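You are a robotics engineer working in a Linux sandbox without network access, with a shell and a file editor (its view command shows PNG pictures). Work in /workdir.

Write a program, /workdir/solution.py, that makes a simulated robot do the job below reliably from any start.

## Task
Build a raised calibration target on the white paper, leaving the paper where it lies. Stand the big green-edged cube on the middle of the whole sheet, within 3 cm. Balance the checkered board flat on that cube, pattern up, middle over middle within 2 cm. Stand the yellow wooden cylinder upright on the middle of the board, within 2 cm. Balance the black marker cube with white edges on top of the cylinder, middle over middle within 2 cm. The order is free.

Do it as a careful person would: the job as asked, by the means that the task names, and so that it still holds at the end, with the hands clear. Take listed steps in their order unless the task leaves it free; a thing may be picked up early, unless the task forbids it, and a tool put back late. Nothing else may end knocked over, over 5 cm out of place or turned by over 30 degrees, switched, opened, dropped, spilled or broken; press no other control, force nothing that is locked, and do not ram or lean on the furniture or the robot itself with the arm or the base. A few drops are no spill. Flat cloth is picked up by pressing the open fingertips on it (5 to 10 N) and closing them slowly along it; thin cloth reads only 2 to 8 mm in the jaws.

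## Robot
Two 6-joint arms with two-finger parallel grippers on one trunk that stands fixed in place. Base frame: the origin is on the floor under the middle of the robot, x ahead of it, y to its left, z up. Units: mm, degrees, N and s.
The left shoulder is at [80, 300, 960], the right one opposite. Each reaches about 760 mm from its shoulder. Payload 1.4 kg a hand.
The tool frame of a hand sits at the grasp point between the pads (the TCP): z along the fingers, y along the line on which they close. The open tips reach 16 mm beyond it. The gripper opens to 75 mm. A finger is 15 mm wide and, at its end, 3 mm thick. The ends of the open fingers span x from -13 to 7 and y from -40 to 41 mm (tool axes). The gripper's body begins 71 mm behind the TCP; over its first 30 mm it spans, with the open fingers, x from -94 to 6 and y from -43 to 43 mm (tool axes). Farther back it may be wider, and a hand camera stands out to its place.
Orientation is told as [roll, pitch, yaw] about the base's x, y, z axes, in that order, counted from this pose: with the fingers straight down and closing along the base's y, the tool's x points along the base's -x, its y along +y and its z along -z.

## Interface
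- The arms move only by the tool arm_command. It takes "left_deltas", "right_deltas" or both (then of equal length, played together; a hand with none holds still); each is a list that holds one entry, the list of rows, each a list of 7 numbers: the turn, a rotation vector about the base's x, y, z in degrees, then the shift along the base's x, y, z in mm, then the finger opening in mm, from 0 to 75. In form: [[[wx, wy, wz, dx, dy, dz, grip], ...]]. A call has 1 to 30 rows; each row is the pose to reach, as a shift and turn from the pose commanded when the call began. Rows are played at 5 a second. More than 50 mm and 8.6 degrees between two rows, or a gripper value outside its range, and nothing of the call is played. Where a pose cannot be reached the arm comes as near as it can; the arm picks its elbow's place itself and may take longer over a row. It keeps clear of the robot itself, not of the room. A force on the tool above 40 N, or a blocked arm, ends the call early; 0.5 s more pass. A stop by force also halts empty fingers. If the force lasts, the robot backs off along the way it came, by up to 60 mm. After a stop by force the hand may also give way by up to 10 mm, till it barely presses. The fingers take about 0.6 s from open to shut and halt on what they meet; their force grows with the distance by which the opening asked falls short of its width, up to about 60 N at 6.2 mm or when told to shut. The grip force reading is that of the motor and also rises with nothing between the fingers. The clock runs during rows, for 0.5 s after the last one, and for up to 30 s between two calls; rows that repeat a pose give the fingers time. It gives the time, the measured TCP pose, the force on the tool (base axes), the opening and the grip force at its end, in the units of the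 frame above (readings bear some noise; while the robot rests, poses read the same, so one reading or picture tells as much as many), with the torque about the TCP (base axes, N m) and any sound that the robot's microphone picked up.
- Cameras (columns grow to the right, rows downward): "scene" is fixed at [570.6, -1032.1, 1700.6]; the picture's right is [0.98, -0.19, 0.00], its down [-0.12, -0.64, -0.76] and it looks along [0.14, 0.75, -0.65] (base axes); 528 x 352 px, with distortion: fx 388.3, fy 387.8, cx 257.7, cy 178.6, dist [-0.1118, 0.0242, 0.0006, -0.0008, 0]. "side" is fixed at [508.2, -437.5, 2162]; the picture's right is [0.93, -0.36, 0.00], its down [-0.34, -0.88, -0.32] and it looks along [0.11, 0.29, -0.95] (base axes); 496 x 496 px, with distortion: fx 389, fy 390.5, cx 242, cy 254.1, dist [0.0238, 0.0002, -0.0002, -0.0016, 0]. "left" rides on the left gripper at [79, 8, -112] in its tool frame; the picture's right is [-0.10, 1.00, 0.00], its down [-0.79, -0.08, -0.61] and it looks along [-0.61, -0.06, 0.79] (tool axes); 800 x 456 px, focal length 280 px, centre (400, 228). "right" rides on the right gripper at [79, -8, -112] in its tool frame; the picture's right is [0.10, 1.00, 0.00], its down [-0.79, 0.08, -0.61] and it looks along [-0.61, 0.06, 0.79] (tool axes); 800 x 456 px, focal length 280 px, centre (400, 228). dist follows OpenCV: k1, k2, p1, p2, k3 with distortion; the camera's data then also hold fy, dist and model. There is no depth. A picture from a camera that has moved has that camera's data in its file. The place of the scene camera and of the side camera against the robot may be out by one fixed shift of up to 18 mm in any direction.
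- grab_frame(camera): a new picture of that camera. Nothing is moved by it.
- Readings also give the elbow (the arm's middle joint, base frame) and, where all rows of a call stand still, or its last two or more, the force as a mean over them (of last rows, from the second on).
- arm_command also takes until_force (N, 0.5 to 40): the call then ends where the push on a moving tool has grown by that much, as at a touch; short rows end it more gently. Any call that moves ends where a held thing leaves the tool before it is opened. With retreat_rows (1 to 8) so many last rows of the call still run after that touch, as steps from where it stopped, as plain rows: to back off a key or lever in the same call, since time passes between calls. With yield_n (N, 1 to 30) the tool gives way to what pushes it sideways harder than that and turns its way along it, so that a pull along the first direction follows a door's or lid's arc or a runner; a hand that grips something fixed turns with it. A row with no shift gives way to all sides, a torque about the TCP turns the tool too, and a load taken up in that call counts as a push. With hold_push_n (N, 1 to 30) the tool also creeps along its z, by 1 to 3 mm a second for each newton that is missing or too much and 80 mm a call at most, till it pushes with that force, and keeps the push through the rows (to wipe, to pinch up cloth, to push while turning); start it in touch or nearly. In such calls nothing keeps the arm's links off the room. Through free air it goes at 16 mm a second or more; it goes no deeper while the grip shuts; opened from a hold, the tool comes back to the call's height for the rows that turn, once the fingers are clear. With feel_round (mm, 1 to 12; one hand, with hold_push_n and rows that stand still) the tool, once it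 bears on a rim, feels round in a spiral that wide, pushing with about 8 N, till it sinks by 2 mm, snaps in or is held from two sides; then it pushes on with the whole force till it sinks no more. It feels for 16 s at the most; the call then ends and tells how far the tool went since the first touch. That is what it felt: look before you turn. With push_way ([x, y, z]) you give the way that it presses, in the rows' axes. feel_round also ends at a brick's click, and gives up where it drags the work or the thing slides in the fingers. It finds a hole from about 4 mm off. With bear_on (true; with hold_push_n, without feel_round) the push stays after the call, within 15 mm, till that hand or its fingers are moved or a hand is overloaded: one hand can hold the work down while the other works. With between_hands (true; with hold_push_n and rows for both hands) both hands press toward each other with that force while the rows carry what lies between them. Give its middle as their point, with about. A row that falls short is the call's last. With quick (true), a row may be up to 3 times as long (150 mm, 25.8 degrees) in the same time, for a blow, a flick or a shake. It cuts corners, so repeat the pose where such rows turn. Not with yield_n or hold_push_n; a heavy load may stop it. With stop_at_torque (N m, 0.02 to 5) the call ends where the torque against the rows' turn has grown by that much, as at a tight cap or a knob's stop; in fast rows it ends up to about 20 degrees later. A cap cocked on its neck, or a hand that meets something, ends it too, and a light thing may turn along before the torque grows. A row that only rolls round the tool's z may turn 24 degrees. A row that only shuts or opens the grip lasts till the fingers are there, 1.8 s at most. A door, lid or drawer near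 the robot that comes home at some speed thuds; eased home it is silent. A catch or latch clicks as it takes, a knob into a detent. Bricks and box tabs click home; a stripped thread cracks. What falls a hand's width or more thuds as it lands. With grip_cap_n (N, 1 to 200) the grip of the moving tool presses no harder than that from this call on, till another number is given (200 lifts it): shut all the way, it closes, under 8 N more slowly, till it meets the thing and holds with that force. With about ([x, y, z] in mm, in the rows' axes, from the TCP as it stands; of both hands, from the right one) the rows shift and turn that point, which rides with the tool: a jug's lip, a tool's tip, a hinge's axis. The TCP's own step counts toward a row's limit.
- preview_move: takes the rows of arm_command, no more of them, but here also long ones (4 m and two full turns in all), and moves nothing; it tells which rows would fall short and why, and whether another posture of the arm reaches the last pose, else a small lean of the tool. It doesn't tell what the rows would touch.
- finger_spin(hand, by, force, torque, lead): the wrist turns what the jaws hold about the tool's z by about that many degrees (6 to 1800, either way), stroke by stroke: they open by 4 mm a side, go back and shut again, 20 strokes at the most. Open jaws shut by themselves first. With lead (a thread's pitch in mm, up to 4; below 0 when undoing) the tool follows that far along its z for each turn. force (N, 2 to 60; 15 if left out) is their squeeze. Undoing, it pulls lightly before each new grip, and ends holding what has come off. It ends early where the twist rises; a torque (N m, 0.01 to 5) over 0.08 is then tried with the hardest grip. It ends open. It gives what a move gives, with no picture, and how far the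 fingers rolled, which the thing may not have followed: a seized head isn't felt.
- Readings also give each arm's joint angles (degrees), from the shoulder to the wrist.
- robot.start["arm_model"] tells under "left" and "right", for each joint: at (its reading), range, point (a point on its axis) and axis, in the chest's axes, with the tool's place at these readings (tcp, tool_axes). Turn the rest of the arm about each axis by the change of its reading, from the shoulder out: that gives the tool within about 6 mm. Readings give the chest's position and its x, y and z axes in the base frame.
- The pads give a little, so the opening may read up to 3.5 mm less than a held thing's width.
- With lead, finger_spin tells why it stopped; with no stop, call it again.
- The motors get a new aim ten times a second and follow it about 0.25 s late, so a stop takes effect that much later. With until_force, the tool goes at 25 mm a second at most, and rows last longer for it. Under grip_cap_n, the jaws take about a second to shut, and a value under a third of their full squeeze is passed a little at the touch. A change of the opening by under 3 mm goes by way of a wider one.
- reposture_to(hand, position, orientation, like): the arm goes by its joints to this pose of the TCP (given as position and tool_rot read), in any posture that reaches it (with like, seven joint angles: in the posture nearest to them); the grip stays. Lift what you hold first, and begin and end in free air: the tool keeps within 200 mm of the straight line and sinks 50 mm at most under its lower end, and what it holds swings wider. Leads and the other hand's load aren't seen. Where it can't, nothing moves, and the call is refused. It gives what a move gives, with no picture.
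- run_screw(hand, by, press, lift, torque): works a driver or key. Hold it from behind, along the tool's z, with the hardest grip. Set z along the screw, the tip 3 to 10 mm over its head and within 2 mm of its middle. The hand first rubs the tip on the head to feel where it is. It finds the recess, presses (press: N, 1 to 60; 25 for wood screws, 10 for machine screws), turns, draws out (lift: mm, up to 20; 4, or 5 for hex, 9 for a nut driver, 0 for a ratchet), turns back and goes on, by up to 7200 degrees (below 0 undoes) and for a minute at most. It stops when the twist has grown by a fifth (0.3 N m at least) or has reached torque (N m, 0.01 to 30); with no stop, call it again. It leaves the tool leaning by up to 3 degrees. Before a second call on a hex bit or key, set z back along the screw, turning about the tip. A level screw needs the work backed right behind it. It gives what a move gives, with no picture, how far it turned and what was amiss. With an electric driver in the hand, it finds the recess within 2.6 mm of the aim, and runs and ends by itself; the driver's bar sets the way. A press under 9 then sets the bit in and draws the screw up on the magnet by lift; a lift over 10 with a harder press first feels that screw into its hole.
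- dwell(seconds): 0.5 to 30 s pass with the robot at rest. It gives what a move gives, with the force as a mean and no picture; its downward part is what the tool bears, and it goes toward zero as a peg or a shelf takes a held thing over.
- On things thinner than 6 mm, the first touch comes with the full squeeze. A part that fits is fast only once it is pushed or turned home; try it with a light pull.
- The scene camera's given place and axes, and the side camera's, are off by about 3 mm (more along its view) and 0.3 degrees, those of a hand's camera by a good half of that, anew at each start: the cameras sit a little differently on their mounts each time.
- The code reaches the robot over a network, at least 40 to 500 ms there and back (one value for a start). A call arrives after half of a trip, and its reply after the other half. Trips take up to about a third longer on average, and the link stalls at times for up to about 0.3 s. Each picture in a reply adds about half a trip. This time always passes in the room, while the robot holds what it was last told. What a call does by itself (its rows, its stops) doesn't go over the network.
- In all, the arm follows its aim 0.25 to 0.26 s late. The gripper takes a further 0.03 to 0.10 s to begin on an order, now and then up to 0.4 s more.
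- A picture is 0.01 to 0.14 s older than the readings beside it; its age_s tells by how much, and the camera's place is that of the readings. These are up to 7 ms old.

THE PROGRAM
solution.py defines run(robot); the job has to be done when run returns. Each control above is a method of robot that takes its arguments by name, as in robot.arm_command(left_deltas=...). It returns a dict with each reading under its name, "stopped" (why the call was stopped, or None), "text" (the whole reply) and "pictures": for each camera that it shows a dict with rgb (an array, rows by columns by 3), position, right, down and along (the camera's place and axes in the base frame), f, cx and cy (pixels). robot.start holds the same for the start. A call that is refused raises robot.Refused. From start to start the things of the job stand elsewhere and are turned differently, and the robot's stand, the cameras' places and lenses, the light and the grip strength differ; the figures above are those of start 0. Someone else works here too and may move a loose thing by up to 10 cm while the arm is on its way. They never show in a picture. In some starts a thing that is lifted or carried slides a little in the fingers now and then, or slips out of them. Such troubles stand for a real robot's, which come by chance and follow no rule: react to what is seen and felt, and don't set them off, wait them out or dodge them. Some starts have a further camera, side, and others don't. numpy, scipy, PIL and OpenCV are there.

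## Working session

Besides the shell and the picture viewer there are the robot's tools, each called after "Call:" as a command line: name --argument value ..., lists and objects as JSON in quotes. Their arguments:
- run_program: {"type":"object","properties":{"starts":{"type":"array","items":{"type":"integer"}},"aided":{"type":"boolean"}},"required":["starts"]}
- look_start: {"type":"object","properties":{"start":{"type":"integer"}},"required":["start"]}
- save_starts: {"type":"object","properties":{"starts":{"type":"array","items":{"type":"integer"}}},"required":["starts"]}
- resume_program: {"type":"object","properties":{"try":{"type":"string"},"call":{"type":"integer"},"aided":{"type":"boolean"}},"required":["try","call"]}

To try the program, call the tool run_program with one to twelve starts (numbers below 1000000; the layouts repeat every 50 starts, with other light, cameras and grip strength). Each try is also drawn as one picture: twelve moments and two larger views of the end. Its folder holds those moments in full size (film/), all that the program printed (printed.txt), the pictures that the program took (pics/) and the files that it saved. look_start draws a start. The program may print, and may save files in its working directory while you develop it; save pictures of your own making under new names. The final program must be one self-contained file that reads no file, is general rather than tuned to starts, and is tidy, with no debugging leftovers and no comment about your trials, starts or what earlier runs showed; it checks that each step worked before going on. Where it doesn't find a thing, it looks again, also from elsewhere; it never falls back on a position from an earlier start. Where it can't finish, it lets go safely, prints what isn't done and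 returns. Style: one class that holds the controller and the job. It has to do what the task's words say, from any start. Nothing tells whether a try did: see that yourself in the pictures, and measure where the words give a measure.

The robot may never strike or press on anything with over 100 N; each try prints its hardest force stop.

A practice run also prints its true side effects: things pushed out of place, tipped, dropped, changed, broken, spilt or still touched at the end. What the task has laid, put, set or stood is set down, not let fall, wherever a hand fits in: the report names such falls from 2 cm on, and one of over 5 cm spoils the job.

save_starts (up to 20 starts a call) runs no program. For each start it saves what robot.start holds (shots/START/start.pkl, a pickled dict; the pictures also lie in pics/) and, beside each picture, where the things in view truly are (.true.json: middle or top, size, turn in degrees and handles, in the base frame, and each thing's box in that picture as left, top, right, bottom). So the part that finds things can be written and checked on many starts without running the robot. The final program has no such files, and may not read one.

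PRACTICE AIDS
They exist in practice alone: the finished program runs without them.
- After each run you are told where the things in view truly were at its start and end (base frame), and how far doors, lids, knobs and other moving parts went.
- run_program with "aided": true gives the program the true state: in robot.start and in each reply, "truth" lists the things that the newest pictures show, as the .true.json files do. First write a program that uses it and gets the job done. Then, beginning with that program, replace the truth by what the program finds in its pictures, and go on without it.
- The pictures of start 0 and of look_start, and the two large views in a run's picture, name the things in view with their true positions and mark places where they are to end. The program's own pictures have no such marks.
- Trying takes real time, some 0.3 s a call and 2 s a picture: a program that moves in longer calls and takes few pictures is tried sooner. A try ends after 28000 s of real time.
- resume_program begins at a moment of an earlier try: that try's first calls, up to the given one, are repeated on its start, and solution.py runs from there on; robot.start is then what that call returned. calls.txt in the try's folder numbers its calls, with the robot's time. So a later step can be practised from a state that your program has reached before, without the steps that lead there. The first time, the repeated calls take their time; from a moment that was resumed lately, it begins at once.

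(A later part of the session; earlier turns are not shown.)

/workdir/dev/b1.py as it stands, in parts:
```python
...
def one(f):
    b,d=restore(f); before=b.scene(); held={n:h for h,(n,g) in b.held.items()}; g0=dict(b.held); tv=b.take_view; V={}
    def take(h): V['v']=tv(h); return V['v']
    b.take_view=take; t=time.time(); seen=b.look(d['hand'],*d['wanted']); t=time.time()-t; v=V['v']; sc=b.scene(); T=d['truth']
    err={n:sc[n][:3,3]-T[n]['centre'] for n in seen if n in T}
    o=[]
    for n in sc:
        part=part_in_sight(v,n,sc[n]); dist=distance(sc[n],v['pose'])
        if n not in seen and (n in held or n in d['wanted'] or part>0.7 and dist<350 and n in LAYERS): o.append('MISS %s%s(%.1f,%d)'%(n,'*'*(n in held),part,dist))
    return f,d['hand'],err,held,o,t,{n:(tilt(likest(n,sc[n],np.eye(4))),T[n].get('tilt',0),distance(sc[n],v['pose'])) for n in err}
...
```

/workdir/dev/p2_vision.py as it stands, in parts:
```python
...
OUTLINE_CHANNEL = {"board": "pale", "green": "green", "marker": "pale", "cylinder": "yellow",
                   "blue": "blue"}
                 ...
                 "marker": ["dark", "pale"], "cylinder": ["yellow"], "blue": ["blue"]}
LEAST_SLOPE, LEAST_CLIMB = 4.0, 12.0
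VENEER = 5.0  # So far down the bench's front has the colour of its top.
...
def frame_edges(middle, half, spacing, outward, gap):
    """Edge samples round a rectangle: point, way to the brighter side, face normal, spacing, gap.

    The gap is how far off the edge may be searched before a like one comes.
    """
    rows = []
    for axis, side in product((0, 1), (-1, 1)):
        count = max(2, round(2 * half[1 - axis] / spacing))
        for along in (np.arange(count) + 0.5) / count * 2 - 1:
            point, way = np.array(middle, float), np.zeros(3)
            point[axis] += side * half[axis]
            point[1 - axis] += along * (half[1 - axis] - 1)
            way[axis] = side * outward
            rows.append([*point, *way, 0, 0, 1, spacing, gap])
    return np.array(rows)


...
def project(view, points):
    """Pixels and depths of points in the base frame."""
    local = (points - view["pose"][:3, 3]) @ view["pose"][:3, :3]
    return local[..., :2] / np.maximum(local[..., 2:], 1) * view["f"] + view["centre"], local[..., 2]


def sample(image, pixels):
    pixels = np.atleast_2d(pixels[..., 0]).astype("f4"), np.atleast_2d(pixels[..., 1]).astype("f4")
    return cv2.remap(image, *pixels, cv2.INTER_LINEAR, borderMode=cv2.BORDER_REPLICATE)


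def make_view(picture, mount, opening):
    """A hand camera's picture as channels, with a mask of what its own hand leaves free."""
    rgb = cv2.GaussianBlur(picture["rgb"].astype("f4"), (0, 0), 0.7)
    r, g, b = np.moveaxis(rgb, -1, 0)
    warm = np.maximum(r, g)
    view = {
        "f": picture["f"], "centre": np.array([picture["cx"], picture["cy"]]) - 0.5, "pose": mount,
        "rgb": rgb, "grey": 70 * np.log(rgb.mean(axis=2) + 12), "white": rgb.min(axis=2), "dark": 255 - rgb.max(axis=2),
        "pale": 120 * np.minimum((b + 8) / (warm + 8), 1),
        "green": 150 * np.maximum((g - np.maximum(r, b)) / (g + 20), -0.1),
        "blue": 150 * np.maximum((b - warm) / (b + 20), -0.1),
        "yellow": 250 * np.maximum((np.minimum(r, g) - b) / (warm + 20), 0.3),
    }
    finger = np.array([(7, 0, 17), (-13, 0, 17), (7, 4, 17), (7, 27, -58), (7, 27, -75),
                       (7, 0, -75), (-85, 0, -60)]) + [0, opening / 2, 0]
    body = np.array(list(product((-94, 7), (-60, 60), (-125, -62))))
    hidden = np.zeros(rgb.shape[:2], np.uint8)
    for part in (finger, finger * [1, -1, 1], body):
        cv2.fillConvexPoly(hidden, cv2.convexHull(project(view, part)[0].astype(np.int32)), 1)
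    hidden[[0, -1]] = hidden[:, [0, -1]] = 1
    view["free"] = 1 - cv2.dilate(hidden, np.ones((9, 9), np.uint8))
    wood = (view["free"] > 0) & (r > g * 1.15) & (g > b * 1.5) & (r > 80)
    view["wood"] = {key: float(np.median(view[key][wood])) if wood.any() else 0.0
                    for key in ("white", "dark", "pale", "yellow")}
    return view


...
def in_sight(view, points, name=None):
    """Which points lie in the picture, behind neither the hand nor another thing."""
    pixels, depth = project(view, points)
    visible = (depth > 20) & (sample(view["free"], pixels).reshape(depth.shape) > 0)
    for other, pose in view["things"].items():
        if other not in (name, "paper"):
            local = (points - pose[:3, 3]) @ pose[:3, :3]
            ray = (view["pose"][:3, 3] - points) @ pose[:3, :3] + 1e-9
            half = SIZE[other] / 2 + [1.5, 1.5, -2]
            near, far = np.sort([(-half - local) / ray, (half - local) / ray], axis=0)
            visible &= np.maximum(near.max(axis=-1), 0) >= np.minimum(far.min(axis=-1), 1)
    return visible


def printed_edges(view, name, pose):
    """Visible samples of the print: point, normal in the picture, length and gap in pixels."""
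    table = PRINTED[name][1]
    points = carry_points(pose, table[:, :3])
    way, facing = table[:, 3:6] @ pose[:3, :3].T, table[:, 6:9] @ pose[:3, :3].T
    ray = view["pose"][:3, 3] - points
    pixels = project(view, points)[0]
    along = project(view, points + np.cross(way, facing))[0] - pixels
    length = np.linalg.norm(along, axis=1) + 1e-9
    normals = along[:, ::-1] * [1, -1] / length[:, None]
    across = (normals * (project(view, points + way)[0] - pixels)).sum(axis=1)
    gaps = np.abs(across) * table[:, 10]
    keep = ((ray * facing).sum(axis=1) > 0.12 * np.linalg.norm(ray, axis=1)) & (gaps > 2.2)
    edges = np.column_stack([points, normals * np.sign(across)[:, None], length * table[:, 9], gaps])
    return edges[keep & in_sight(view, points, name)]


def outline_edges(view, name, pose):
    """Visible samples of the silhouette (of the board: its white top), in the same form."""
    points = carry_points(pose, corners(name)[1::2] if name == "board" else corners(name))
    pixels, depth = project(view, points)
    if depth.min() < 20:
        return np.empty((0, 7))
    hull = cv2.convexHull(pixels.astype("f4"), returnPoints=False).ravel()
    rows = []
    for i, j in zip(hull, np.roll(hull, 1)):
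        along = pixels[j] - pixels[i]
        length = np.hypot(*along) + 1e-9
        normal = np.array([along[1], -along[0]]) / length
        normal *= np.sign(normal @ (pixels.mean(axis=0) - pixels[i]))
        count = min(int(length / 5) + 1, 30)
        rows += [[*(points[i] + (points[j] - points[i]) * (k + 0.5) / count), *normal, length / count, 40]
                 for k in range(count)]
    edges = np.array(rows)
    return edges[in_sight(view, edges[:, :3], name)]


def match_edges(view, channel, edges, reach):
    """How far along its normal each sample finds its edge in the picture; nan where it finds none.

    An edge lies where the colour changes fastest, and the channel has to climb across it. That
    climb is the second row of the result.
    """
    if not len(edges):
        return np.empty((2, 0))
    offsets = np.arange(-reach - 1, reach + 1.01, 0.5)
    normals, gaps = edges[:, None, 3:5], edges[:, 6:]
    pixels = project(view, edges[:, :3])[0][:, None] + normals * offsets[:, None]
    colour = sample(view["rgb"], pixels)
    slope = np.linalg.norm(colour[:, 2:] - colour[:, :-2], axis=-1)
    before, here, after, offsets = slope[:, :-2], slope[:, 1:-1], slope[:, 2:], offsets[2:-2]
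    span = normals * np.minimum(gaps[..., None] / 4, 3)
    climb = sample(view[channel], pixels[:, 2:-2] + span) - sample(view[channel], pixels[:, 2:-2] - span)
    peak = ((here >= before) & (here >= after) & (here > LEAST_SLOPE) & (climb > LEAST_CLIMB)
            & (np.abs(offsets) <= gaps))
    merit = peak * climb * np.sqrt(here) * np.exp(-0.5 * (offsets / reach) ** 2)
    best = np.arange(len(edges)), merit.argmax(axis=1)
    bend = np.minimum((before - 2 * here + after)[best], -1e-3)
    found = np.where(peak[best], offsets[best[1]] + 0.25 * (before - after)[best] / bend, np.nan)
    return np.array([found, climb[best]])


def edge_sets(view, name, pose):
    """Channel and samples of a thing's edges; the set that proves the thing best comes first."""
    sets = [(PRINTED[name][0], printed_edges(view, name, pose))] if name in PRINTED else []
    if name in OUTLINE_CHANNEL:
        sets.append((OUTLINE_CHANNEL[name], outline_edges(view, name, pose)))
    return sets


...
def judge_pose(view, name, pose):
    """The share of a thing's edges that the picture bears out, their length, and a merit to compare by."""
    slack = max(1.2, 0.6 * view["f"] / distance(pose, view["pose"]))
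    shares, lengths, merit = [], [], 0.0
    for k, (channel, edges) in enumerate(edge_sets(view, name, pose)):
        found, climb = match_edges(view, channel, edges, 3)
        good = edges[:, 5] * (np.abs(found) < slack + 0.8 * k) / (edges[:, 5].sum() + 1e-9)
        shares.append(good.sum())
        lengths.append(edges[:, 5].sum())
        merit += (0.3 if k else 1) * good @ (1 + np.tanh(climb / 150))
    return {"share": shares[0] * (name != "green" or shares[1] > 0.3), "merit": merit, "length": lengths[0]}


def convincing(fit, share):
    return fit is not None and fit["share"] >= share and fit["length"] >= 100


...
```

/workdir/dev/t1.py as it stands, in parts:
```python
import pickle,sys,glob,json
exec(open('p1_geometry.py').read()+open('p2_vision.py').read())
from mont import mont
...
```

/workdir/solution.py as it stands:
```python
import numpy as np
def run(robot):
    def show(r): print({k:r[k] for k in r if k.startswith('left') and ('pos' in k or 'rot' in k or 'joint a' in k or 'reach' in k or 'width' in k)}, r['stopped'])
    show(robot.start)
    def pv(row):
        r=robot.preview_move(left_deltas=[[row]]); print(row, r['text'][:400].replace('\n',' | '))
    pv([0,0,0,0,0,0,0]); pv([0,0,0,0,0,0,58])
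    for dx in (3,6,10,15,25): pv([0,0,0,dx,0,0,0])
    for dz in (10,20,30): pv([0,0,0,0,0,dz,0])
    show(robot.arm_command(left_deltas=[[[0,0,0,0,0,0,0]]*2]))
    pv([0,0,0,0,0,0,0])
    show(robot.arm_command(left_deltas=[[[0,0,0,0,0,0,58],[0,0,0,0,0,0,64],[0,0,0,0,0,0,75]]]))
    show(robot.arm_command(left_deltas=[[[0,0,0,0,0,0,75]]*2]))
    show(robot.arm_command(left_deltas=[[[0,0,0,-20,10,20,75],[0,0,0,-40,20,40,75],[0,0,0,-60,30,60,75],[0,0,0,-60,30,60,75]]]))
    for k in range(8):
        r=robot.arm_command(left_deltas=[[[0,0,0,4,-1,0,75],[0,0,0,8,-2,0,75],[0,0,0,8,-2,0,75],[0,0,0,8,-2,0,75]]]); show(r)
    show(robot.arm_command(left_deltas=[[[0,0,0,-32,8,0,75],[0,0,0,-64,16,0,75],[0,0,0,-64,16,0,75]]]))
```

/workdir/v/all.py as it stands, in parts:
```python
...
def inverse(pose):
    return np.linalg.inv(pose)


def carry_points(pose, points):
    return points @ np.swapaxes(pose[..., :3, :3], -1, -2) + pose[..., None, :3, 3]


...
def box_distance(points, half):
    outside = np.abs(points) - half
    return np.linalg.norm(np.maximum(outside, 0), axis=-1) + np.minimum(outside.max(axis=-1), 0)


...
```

View /workdir/v/a.png

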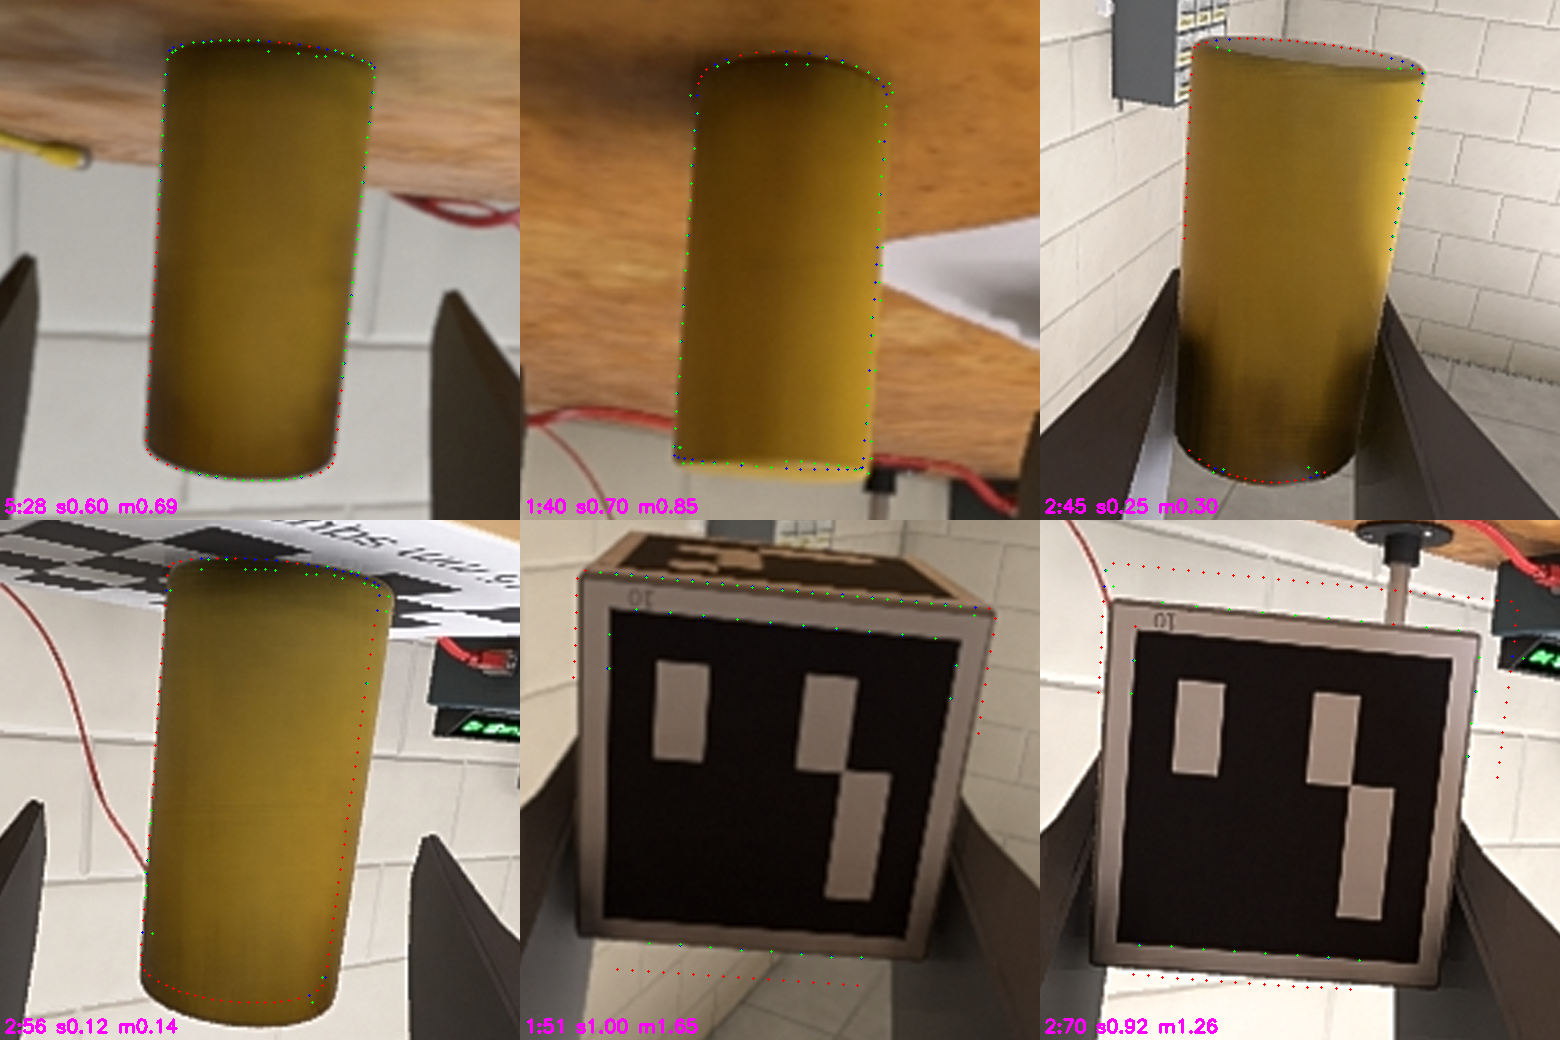

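```bash
cd /workdir/dev; python - <<'E'
s=open('p2_vision.py').read()
s=s.replace('''    """Visible samples of the print: point, normal in the picture, length and gap in pixels."""''','''    """Visible samples of the print: point, normal in the picture, and length, gap and probe in pixels."""''')
s=s.replace('''length * table[:, 9], gaps])''','''length * table[:, 9], gaps,
                             np.minimum(gaps / 4, 3)])''')
s=s.replace("return np.empty((0, 7))","return np.empty((0, 8))")
s=s.replace('''    rows = []
    for i, j in zip(hull''','''    rows, probe = [], np.clip(4 * view["f"] / depth.mean(), 2.5, 9)
    for i, j in zip(hull''')
s=s.replace("length / count, 40]","length / count, 40, probe]")
old=s[s.index('    normals, gaps = edges[:, None, 3:5]'):s.index('    best = np.arange(len(edges)), merit')]
new='''    normals, gaps, probes = edges[:, None, 3:5], edges[:, 6:7], edges[:, None, 7:]
    pixels = project(view, edges[:, :3])[0][:, None] + normals * offsets[:, None]
    colour = sample(view["rgb"], pixels)
    slope = np.linalg.norm(colour[:, 2:] - colour[:, :-2], axis=-1)
    before, here, after = slope[:, :-2], slope[:, 1:-1], slope[:, 2:]
    pixels, offsets = pixels[:, 2:-2], offsets[2:-2]
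    climb = (sample(view[channel], pixels + normals * probes)
             - sample(view[channel], pixels - normals * np.minimum(probes, 3)))
    plausible = (climb > LEAST_CLIMB) | ((here > CLEAR_SLOPE) & (climb > -LEAST_CLIMB) & (channel in HUES))
    peak = (here >= before) & (here >= after) & (here > LEAST_SLOPE) & plausible & (np.abs(offsets) <= gaps)
    merit = peak * np.maximum(climb, LEAST_CLIMB) * np.sqrt(here) * np.exp(-0.5 * (offsets / reach) ** 2)
'''
s=s.replace(old,new)
s=s.replace("LEAST_SLOPE, LEAST_CLIMB = 4.0, 12.0",'HUES = set(OUTLINE_CHANNEL.values())\nLEAST_SLOPE, CLEAR_SLOPE, LEAST_CLIMB = 4.0, 15.0, 12.0')
s=s.replace('''    An edge lies where the colour changes fastest, and the channel has to climb across it. That
    climb is the second row of the result.''','''    An edge lies where the colour changes fastest. The channel has to climb across it, unless it
    is a clear silhouette. That climb is the second row of the result.''')
old=s[s.index('    shares, lengths, merit = [], [], 0.0'):s.index('def convincing')]
new='''    shares, lengths, merit = [], [], 0.0
    for k, (channel, edges) in enumerate(edge_sets(view, name, pose)):
        found, climb = match_edges(view, channel, edges, 3)
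        good = edges[:, 5] * (np.abs(found) < slack + 0.8 * k) / (edges[:, 5].sum() + 1e-9)
        shares.append(good.sum())
        lengths.append(edges[:, 5].sum())
        merit += (0.5 if k else 1) * good @ (1 + np.tanh(climb / 150))
        if channel == "green" or (channel in HUES and not k):
            shares[0] *= good @ (climb > LEAST_CLIMB) > 0.3
    return {"share": shares[0], "merit": merit, "length": lengths[0]}


'''
s=s.replace(old,new)
s=s.replace('''    visible = (depth > 20) & (sample(view["free"], pixels).reshape(depth.shape) > 0)
''','''    in_hand = carry_points(view["mount"] @ inverse(view["pose"]), points)
    in_jaws = box_distance(in_hand, np.array([60, view["opening"] / 2 + 2, 55])) < 0
    visible = (depth > 20) & ((sample(view["free"], pixels).reshape(depth.shape) > 0) | in_jaws)
''')
s=s.replace('''"pose": mount,
''','''
        "pose": mount, "mount": mount, "opening": opening,
''').replace("- 0.5, \n","- 0.5,\n")
open('p2_vision.py','w').write(s)
E
sed -i 's/if n not in seen and (n in held or/if n not in seen and not (n=="board" and held.get(n)==d["hand"]) and (n in held or/' b1.py
time python b1.py '009_*'
```

```text
009_start1 26 l OFF green* [ 0.4 -1.3  1.7] t0/4 d137
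009_start1 27 l OFF green* [ 0.3 -0.5  1.6] t0/4 d137
009_start1 38 l MISS board(0.9,248)
009_start1 42 l MISS cylinder(0.4,387)
009_start1 45 r MISS board(0.9,319)
009_start1 50 r MISS green(1.0,338)
009_start1 51 r OFF cylinder [4.2 4.2 0.3] t0/0 d137
009_start1 52 r OFF cylinder [4.  4.2 0.3] t0/0 d130
009_start1 53 r OFF cylinder [4.2 4.2 0.3] t0/0 d130
009_start1 54 r OFF cylinder [4.2 4.4 0.3] t0/0 d131
009_start1 57 l MISS cylinder(0.8,187)
009_start1 60 l OFF marker* [4.6 2.2 5.3] t0/8 d141
009_start1 61 l OFF marker* [4.  0.9 4.4] t0/8 d140
009_start2 28 r MISS board(0.4,154)
009_start2 36 l MISS board(0.9,245)
009_start2 40 r OFF cylinder [-9.7  9.  -0.2] t89/90 d356 OFF board [  0.    0.  -18.9] t2/0 d297
009_start2 45 r MISS board(0.5,130)
009_start2 46 l OFF cylinder* [ 4.9 -1.5 -2.4] t2/3 d310
009_start2 47 r MISS board(0.7,126) MISS cylinder*(0.9,132)
009_start2 48 l MISS cylinder*(0.7,483)
009_start2 49 r MISS cylinder*(0.9,124)
009_start2 50 l OFF cylinder* [ 2.2 -3.6  0.5] t3/9 d238
009_start2 51 r MISS board(0.8,118) OFF cylinder* [ 1.7 -5.9 -3.7] t8/3 d126
009_start2 52 l OFF cylinder* [ 5.4 -3.8 -1.1] t1/3 d242
009_start2 53 r MISS board(1.0,176) MISS cylinder(0.8,184)
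009_start2 56 r OFF cylinder [4.8 2.7 0.3] t0/0 d133
009_start2 61 r OFF cylinder [6.5 0.8 0.4] t0/0 d351
009_start2 63 r OFF cylinder [5.5 0.3 0.4] t0/0 d151
009_start2 65 r OFF marker* [ 0.1 -0.1 -1.4] t0/4 d137
009_start2 67 r OFF marker* [ 1.  -1.3 -1.3] t0/4 d137
009_start2 70 r OFF marker* [-8.  -2.6  1.5] t0/0 d129
009_start2 72 r OFF marker* [-8.7 -4.5  1.3] t0/0 d129
009_start5 24 l MISS board(0.9,243)
009_start5 29 l MISS cylinder(0.4,486)
009_start5 33 l MISS cylinder(0.4,486)
009_start5 37 l MISS cylinder(0.6,486)
009_start5 41 l MISS cylinder(0.6,486)
009_start5 45 l MISS cylinder(0.4,486)
009_start5 49 l MISS cylinder(0.5,486)
009_start5 54 r OFF cylinder* [ 2.2  0.6 -0. ] t0/4 d143
009_start5 55 r OFF cylinder* [ 1.7  1.3 -0. ] t0/5 d143
009_start5 56 r OFF cylinder* [1.2 1.3 0.6] t0/6 d143
009_start5 60 r OFF cylinder [7.2 1.2 0.2] t0/0 d171
009_start5 61 l MISS marker*(0.6,466)
009_start5 62 l MISS marker*(0.7,417)
009_start5 63 l MISS marker*(0.6,378)
009_start5 65 r MISS marker*(0.8,133)
009_start5 74 l OFF marker* [ 1.6 -6.2  0.2] t1/2 d301
009_start5 75 r MISS marker*(0.9,136)
009_start5 82 r OFF marker* [ 0.7 -1.4  6.3] t0/1 d135
009_start5 83 r OFF marker* [ 0.  -2.   6.6] t0/1 d135
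009_start7 13 l OFF cylinder [ 2.1 -4.2 -0.2] t0/0 d395
009_start7 22 r MISS green(0.3,519)
009_start7 29 l MISS board(1.0,260)
009_start7 31 r MISS board(1.0,300)
009_start7 32 r MISS board(0.7,264)
009_start7 33 r MISS board(1.0,318)
009_start7 34 r MISS board(0.8,324)
009_start7 47 l MISS board(1.0,395)
blue 70 mean [ 2.  -2.  -0.1  0.1] sd [2.  1.7 0.1 0.1]
board 97 mean [-0.  -0.3  0.1  0.1] sd [0.5 0.3 1.9 0.3]
board* 11 mean [-0.1 -0.4  0.6  0.3] sd [0.9 0.9 1.  0.1]
cylinder 149 mean [ 1.8 -0.2  0.   0. ] sd [1.6 1.5 0.2 0. ]
cylinder* 16 mean [ 2.1 -0.1 -0.2  2.3] sd [1.3 2.2 1.2 2. ]
green 115 mean [-0.1 -0.1  0.3  0.1] sd [0.5 0.5 0.2 0. ]
green* 24 mean [-0.3 -0.1  0.3  1. ] sd [1.1 0.8 0.7 1.1]
marker 80 mean [ 0.1 -0.1  0.   0.1] sd [0.4 0.4 0.1 0. ]
marker* 34 mean [ 0.5 -0.7  1.3  1.3] sd [2.7 1.9 1.8 1.9]
paper 174 mean [0.  0.2 0.5 0.1] sd [0.4 0.4 0.1 0. ]
time [0.5 1.4 2.9]
real	1m38.143s
user	3m6.309s
sys	0m0.894s
```

```bash
cd /workdir/dev; ls -la; wc -l p*.py; cat mk.sh; cat p1_geometry.py
```

```text
total 240
drwxr-xr-x 3 agent agent  4096 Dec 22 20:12 .
drwxr-xr-x 8 agent agent  4096 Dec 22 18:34 ..
-rw-r--r-- 1 agent agent  1312 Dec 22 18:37 a1.py
-rw-r--r-- 1 agent agent  1288 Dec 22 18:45 a2.py
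-rw-r--r-- 1 agent agent  1912 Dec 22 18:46 a3.py
-rw-r--r-- 1 agent agent   955 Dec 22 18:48 a4.py
-rw-r--r-- 1 agent agent  1630 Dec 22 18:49 a5.py
-rw-r--r-- 1 agent agent  1184 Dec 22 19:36 a6.py
-rw-r--r-- 1 agent agent  1013 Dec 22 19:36 a7.py
-rw-r--r-- 1 agent agent  1899 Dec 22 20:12 b1.py
-rw-r--r-- 1 agent agent  4185 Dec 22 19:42 devwrap.py
-rw-r--r-- 1 agent agent  1160 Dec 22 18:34 e1.py
-rw-r--r-- 1 agent agent  1168 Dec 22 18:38 e2.py
-rw-r--r-- 1 agent agent  1645 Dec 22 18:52 e3.py
-rw-r--r-- 1 agent agent  1141 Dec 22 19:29 e4.py
-rw-r--r-- 1 agent agent 41595 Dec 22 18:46 err.pkl
-rw-r--r-- 1 agent agent  3523 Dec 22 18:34 kin0.py
-rw-r--r-- 1 agent agent  2824 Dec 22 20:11 load.py
-rw-r--r-- 1 agent agent   175 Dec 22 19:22 mk.sh
-rw-r--r-- 1 agent agent   382 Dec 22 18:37 mont.py
drwxr-xr-x 2 agent agent  4096 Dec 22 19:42 old
-rw-r--r-- 1 agent agent 14475 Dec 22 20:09 p1_geometry.py
-rw-r--r-- 1 agent agent 15890 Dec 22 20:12 p2_vision.py
-rw-r--r-- 1 agent agent 11853 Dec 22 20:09 p3_sense.py
-rw-r--r-- 1 agent agent 15858 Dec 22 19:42 p4_plan.py
-rw-r--r-- 1 agent agent  5068 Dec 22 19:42 p5_move.py
-rw-r--r-- 1 agent agent 14307 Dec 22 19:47 p6_job.py
-rw-r--r-- 1 agent agent   726 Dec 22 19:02 t1.py
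-rw-r--r-- 1 agent agent   972 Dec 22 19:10 t2.py
-rw-r--r-- 1 agent agent   626 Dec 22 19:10 t3.py
-rw-r--r-- 1 agent agent  1056 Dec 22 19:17 t4.py
-rw-r--r-- 1 agent agent  1527 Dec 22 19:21 t5.py
-rw-r--r-- 1 agent agent  5353 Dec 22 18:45 vis0.py
  329 p1_geometry.py
  304 p2_vision.py
  235 p3_sense.py
  259 p4_plan.py
   87 p5_move.py
  287 p6_job.py
 1501 total
cd /workdir/dev; cat p[0-9]_*.py > ../solution.py; [ "$1" = final ] || cat devwrap.py >> ../solution.py; python -c "import ast;ast.parse(open('/workdir/solution.py').read())"
"""Builds a raised calibration target on the paper: green cube, board, cylinder, marker cube.

The hand cameras fit edge models of the things. One Kalman filter joins these fits into the
things' places and into each arm's calibration. Grips and routes are chosen by searching a
kinematic and collision model. The board is too wide for the jaws, so it is first drawn over the
bench's front edge and then taken by its rim.

Units are mm and degrees. A pose is a 4 x 4 matrix in the base frame; most functions also take
stacks of poses.
"""
from itertools import product

import cv2
import numpy as np
from scipy.spatial.transform import Rotation

# ---------------------------------------------------------------- the things

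BENCH_Z = 860.0
NEAREST_EDGE = 280.0
LAYERS = ("green", "board", "cylinder", "marker")
SIZE = {
    "paper": np.array([279.4, 215.9, 0.5]),
    "board": np.array([150.0, 110.0, 18.0]),
    "green": np.array([60.0, 60.0, 60.0]),
    "marker": np.array([50.0, 50.0, 50.0]),
    "cylinder": np.array([36.0, 36.0, 70.0]),
    "blue": np.array([40.0, 40.0, 40.0]),
}
LABEL = {"paper": "paper", "board": "checkered board", "green": "green cube",
         "marker": "marker cube", "cylinder": "cylinder", "blue": "blue cube"}
WEIGHT = {"green": 1.4, "board": 2.0, "cylinder": 0.45, "marker": 1.0}  # N
SUPPORT = dict(zip(LAYERS, ("paper",) + LAYERS))
ALLOWED_OFFSET = {"green": 30.0, "board": 20.0, "cylinder": 20.0, "marker": 20.0}
WANTED_OFFSET = {"green": 23.0, "board": 11.0, "cylinder": 11.0, "marker": 11.0}

# Where a hand's camera looks first (y counts toward the hand's own side), and where it searches.
SURVEY_POINTS = [(480, 280), (620, 250), (580, 60), (470, 80)]
SEARCH_POINTS = [(x, y) for y in (0, -200, 200, -400, 400) for x in (420, 570, 720)]

# ---------------------------------------------------------------- the robot

SIDE = {"left": 1, "right": -1}
OTHER = {"left": "right", "right": "left"}
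OPEN = 75.0
SHOULDER, UPPER_ARM, FOREARM, WRIST_LINK, FOREARM_BEND = 20.0, 264.0, 252.2, 73.9, 13.77
TCP_TO_WRIST = np.array([-43.6, 0.0, -166.6])
JOINT_LOW = np.array([-110.0, -80.0, 20.0, -88.0, -88.0, -118.0])
JOINT_HIGH = np.array([110.0, 118.0, 172.0, 88.0, 88.0, 118.0])
COMPLIANCE = np.array([0.72, 0.72, 0.72, 5.7, 5.7, 5.7])  # degrees per N m
PLATFORM_MIDDLE, PLATFORM_HALF = np.array([20.0, 0.0, 835.0]), np.array([150.0, 425.0, 27.0])
FINGERS_DOWN = np.diag([-1.0, 1.0, -1.0, 1.0])

# Spheres (x, y, z, radius) in the tool frame; a finger's y counts from its inner face.
FINGER_SPHERES = np.array(
    [(x, 2.5, z, 2.5) for x in (-10.5, -3, 4.5) for z in (13.5, 0)]
    + [(x, 4, -15, 4) for x in (-15, -6, 3)] + [(x, 7, -32, 7) for x in (-30, -15, 0)]
    + [(x, 10, -48, 10) for x in (-52, -28, -3)] + [(x, 13, -62, 13) for x in (-78, -54, -30, -6)])
BODY_SPHERES = np.array(
    [(x, y, -86, 17) for x in (-79, -44, -9) for y in (-33, 0, 33)]
    + [(-44, 0, z, 32) for z in (-115, -142, -167)] + [(x, 0, -120, 7) for x in (5, 30, 55)])
CAMERA_SPHERE = {hand: (85, 8 * side, -120, 18) for hand, side in SIDE.items()}
HAND_OUTLINE = np.array([(0, 0, -15), (-45, 0, -85), (-45, 0, -160), (55, 0, -120)])
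FOREARM_SPHERES = np.array([(0, 0, z, 40) for z in (-252, -190, -126, -63, 0)])
WRIST_SPHERES = np.array([(0, 0, 35, 35), (45, 0, 0, 35)])
PARKED = {hand: np.array([40.0 * side, -10.0, 105.0, 50.0, 0.0, 0.0]) for hand, side in SIDE.items()}

# How far an arm may be from its readings: joint zeros, base pose, camera mount, joint play.
ARM_SPREAD = np.array([0.6, 0.6, 0.7, 3.0, 2.0, 3.0,
                       9.0, 3.0, 3.0, 0.4, 0.4, 0.1,
                       1.7, 1.7, 1.7, 0.2, 0.2, 0.2,
                       0.1, 0.1, 0.1, 0.15, 0.15, 0.15])
ZEROS, BASE, MOUNT, PLAY = (slice(i, i + 6) for i in (0, 6, 12, 18))

# The filter's state: the errors of both arms, then a small step of each thing's pose.
SLOT = {"left": slice(0, 24), "right": slice(24, 48),
        **{name: slice(48 + 6 * i, 54 + 6 * i) for i, name in enumerate(SIZE)}}
ANYWHERE, ANYWHERE_FLAT = [60, 60, 60, 30, 30, 30], [60, 60, 0.4, 0.25, 0.25, 30]


# ---------------------------------------------------------------- poses and kinematics

def about(axis, degrees):
    """Turn about the axis "x", "y" or "z"."""
    angle = np.radians(np.asarray(degrees, float))
    i, j = {"x": (1, 2), "y": (2, 0), "z": (0, 1)}[axis]
    pose = np.tile(np.eye(4), angle.shape + (1, 1))
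    pose[..., i, i] = pose[..., j, j] = np.cos(angle)
    pose[..., j, i], pose[..., i, j] = np.sin(angle), -np.sin(angle)
    return pose


def shift(vector):
    vector = np.asarray(vector, float)
    pose = np.tile(np.eye(4), vector.shape[:-1] + (1, 1))
    pose[..., :3, 3] = vector
    return pose


def rise(height):
    return shift(np.multiply.outer(height, [0.0, 0.0, 1.0]))


def inverse(pose):
    return np.linalg.inv(pose)


def carry_points(pose, points):
    return points @ np.swapaxes(pose[..., :3, :3], -1, -2) + pose[..., None, :3, 3]


def nudged(pose, step):
    """The pose shifted by step[:3] and turned about its own origin by the vector step[3:]."""
    result = pose.copy()
    result[:3, 3] += step[:3]
    result[:3, :3] = cv2.Rodrigues(np.radians(step[3:]))[0] @ pose[:3, :3]
    return result


def step_between(start, end):
    """The step for which nudged(start, step) is end."""
    turn = Rotation.from_matrix(end[:3, :3] @ start[:3, :3].T).as_rotvec(degrees=True)
    return np.r_[end[:3, 3] - start[:3, 3], turn]


def distance(a, b):
    return float(np.linalg.norm(a[:3, 3] - b[:3, 3]))


def bearing(vector):
    return np.degrees(np.arctan2(vector[..., 1], vector[..., 0]))


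def tilt(pose):
    return float(np.degrees(np.arccos(np.clip(pose[2, 2], -1, 1))))


def pointing(heading, pitch, roll=0.0):
    """Tool orientation: pitch 0 is straight down, 90 is level along the heading."""
    return about("z", heading) @ about("y", -np.asarray(pitch)) @ about("z", roll) @ FINGERS_DOWN


def read_pose(reply, hand):
    turn = np.eye(4)
    turn[:3, :3] = Rotation.from_euler("xyz", reply[f"{hand}_tool_rot"], degrees=True).as_matrix()
    return shift(reply[f"{hand}_position"]) @ turn @ FINGERS_DOWN


def arm_frames(joints):
    """Poses of elbow, forearm's end, wrist and tool, seen from the arm's foot."""
    swing, shoulder, elbow, pitch, yaw, roll = np.moveaxis(joints, -1, 0)
    upper = about("z", swing) @ shift([SHOULDER, 0, 0]) @ about("y", shoulder) @ rise(UPPER_ARM)
    fore = upper @ about("y", elbow - FOREARM_BEND) @ rise(FOREARM)
    wrist = fore @ about("y", pitch + FOREARM_BEND - 180) @ rise(-WRIST_LINK)
    tool = wrist @ about("x", yaw) @ about("z", roll) @ FINGERS_DOWN @ shift(-TCP_TO_WRIST)
    return upper, fore, wrist, tool


def arm_joints(tool):
    """Joint angles for a tool pose seen from the arm's foot; too far a pose gives a stretched arm."""
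    wrist = (tool @ shift(TCP_TO_WRIST))[..., :3, 3]
    swing = bearing(wrist)
    local = about("z", -swing) @ tool @ FINGERS_DOWN
    yaw = -np.arcsin(np.clip(local[..., 1, 2], -1, 1))
    lean = np.arctan2(local[..., 0, 2], local[..., 2, 2])
    roll = np.arctan2(local[..., 1, 0], local[..., 1, 1])
    out = np.hypot(wrist[..., 0], wrist[..., 1]) - SHOULDER + WRIST_LINK * np.sin(lean)
    up = wrist[..., 2] + WRIST_LINK * np.cos(lean)
    fold = (out ** 2 + up ** 2 - UPPER_ARM ** 2 - FOREARM ** 2) / (2 * UPPER_ARM * FOREARM)
    fold = np.arccos(np.clip(fold, -1, 1))
    shoulder = np.arctan2(out, up) - np.arctan2(FOREARM * np.sin(fold),
                                                UPPER_ARM + FOREARM * np.cos(fold))
    elbow = fold + np.radians(FOREARM_BEND)
    angles = np.degrees([shoulder, elbow, lean + np.pi - shoulder - elbow, yaw, roll])
    return np.stack([swing, *angles], axis=-1)


def joint_lag(joints):
    """How far friction lets each joint trail its command; the shoulder's grows with the reach."""
    reach = np.linalg.norm(arm_frames(joints)[-1][:2, 3])
    return np.array([0.17, 0.12 + 0.001 * reach, 0.27, 0.27, 0.20, 0.28])


def load_sag(joints, name, grip):
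    """How far each joint must be sent on to bear a held thing's weight."""
    up, down = ((arm_frames(joints[..., None, :] + step)[-1] @ inverse(grip))[..., 2, 3]
                for step in (np.eye(6), -np.eye(6)))
    return COMPLIANCE * WEIGHT[name] * (up - down) / np.radians(2) / 1000


def within_limits(joints):
    return np.clip(joints, JOINT_LOW + 1, JOINT_HIGH - 1)


def joint_path(*stops):
    """Joint angles in small steps through the stops."""
    legs = [np.linspace(a, b, int(np.abs(b - a).max() / 1.5) + 2)[1:] for a, b in zip(stops, stops[1:])]
    return np.vstack([stops[0], *legs])


def joint_margin(joints):
    return np.minimum(joints - JOINT_LOW, JOINT_HIGH - joints).min(axis=-1)


def straight_line(start, end, spacing):
    step = step_between(start, end)
    count = int(max(np.linalg.norm(step[:3]) / spacing, np.linalg.norm(step[3:]) / 4)) + 1
    return np.array([nudged(start, step * t) for t in np.linspace(0, 1, count + 1)])


FOOT = {hand: shift([60.0, 300.0 * side, 960.0]) for hand, side in SIDE.items()}


# ---------------------------------------------------------------- shapes

CUBE_TURNS = np.array([face @ about("z", spin) for spin in (0, 90, 180, 270) for face in (
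    np.eye(4), about("x", 90), about("x", -90), about("y", 90), about("y", -90), about("x", 180))])


def corners(name):
    if name != "cylinder":
        return np.array(list(product((-0.5, 0.5), repeat=3))) * SIZE[name]
    angles = np.radians(np.arange(0, 360, 10))
    return np.array([(np.cos(a), np.sin(a), end) for a in angles for end in (-1, 1)]) * SIZE[name] / 2


def skin(name):
    """Points spread over a thing's surface."""
    axes = [np.linspace(-size / 2, size / 2, int(size / 28) + 2) for size in SIZE[name]]
    points = np.array(list(product(*axes)))
    if name == "cylinder":
        points[:, :2] *= SIZE[name][0] / 2 / np.maximum(np.hypot(*points.T[:2]), 1)[:, None]
    return points


def box_distance(points, half):
    outside = np.abs(points) - half
    return np.linalg.norm(np.maximum(outside, 0), axis=-1) + np.minimum(outside.max(axis=-1), 0)


def thing_distance(name, pose, points):
    local = (points - pose[:3, 3]) @ pose[:3, :3]
    if name == "cylinder":
        local = np.stack([np.hypot(local[..., 0], local[..., 1]), local[..., 2]], axis=-1)
        return box_distance(local, SIZE[name][1:] / 2)
    return box_distance(local, SIZE[name] / 2)


def likest(name, pose, model):
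    """Of the poses in which the thing looks just the same, the one turned most like model."""
    if name == "cylinder":
        axis = pose[:3, 2] * (1 if pose[:3, 2] @ model[:3, 2] >= 0 else -1)
        turn = Rotation.align_vectors([axis], [model[:3, 2]])[0].as_rotvec(degrees=True)
        return nudged(model, np.r_[pose[:3, 3] - model[:3, 3], turn])
    turns = {"board": np.eye(4)[None], "paper": about("z", [0, 180])}.get(name, CUBE_TURNS)
    options = pose @ turns
    return options[np.argmax((options[:, :3, :3] * model[:3, :3]).sum(axis=(1, 2)))]


def standing(name, place, yaw, level):
    return shift([place[0], place[1], level + SIZE[name][2] / 2]) @ about("z", yaw)


def top_of(name, pose):
    return float(carry_points(pose, corners(name))[:, 2].max())


def bottom_of(name, pose):
    return float(carry_points(pose, corners(name))[:, 2].min())


# ---------------------------------------------------------------- grips

def block_grips(*seats):
    """Tool poses in an upright thing's frame with the jaws closing level, and what each costs.

    A seat is the TCP's height over the middle and how far it stays short of it.
    """
    choices = list(product(seats, range(-40, 96, 4)))
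    return (np.array([rise(height) @ pointing(0, pitch) @ rise(-short) for (height, short), pitch in choices]),
            np.array([0.004 * height + 0.02 * short + 0.001 * abs(pitch - 30)
                      for (height, short), pitch in choices]))


def rim_grips():
    """Tool poses in the board's frame with the jaws round its rim, and what each costs."""
    half = SIZE["board"] / 2 - [RIM_DEPTH, RIM_DEPTH, 9]
    grips, costs = [], []
    for x, y, heading, roll in product(np.linspace(-1, 1, 7), np.linspace(-1, 1, 5), range(0, 360, 15), (-90, 90)):
        grip = shift(half * [x, y, 0]) @ pointing(heading, 90, roll)
        middle = inverse(grip)[:3, 3]
        parts = np.vstack([BODY_SPHERES, CAMERA_SPHERE["left"]])
        room = box_distance(carry_points(grip, parts[:, :3]), SIZE["board"] / 2) - parts[:, 3]
        pad = box_distance(carry_points(grip, PAD_CORNERS), SIZE["board"] / 2 + [0, 0, 50])
        if max(abs(x), abs(y)) == 1 and room.min() > 12 and pad.max() < -3 and middle[2] > 0:
            grips.append(grip)
            costs.append(0.002 * np.linalg.norm(middle) + 0.003 * abs(middle[0]))
    return np.array(grips), np.array(costs)


RIM_DEPTH = 16.0
PAD_CORNERS = np.array(list(product((-9, 6), [0], (0, 14))))
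GRIPS = {"green": block_grips((3, 0), (13, 0)), "marker": block_grips((3, 0), (10, 0)),
         "cylinder": block_grips((8, 0), (20, 0), (12, 8)), "board": rim_grips()}
GRIP_WIDTH = {"green": 60.0, "board": 18.0, "cylinder": 36.0, "marker": 50.0}
APPROACH_WIDTH = {"green": OPEN, "board": 52.0, "cylinder": OPEN, "marker": OPEN}
BACK_OFF, LIFT, HOVER = 60.0, 30.0, 10.0
FOOTHOLD = 16.0  # So far behind the bench's edge the overhanging board's middle stays.
HOOK_HEIGHT, HOOK_GAP, HOOK_LIFT = 5.0, 12.0, 50.0
FINGERTIP = np.array([7.0, 0.0, 16.0])
SIGHT = np.array([-0.30, 0.0, 0.95])  # Along this the hand camera sees past the fingers.
FAST, CARRYING, SLOW, CREEPING = 40.0, 26.0, 12.0, 5.0  # mm a row


def alike_frames(name, pose):
    """The frames in which a resting cube or cylinder may be gripped with the jaws closing level."""
    pose = likest(name, pose, np.eye(4))
    if name != "cylinder":
        return pose @ about("z", range(0, 360, 90))
    if tilt(pose) < 45:
        return pose @ about("z", range(0, 360, 8))
    return shift(pose[:3, 3]) @ np.array([about("z", bearing(pose[:3, 2]) + end) @ about("y", 90) @ about("z", spin)
                                          for end in (0, 180) for spin in (0, 180)])


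def hook_pose(side, pitch, aside, gap):
    """Tool pose with the fingertips behind a side of the board, given by a frame at its foot."""
    behind = (SIZE["board"][2] - HOOK_HEIGHT) * np.tan(np.radians(pitch)) + gap
    return side @ shift([behind, aside, HOOK_HEIGHT]) @ pointing(0, pitch) @ shift(-FINGERTIP)
```

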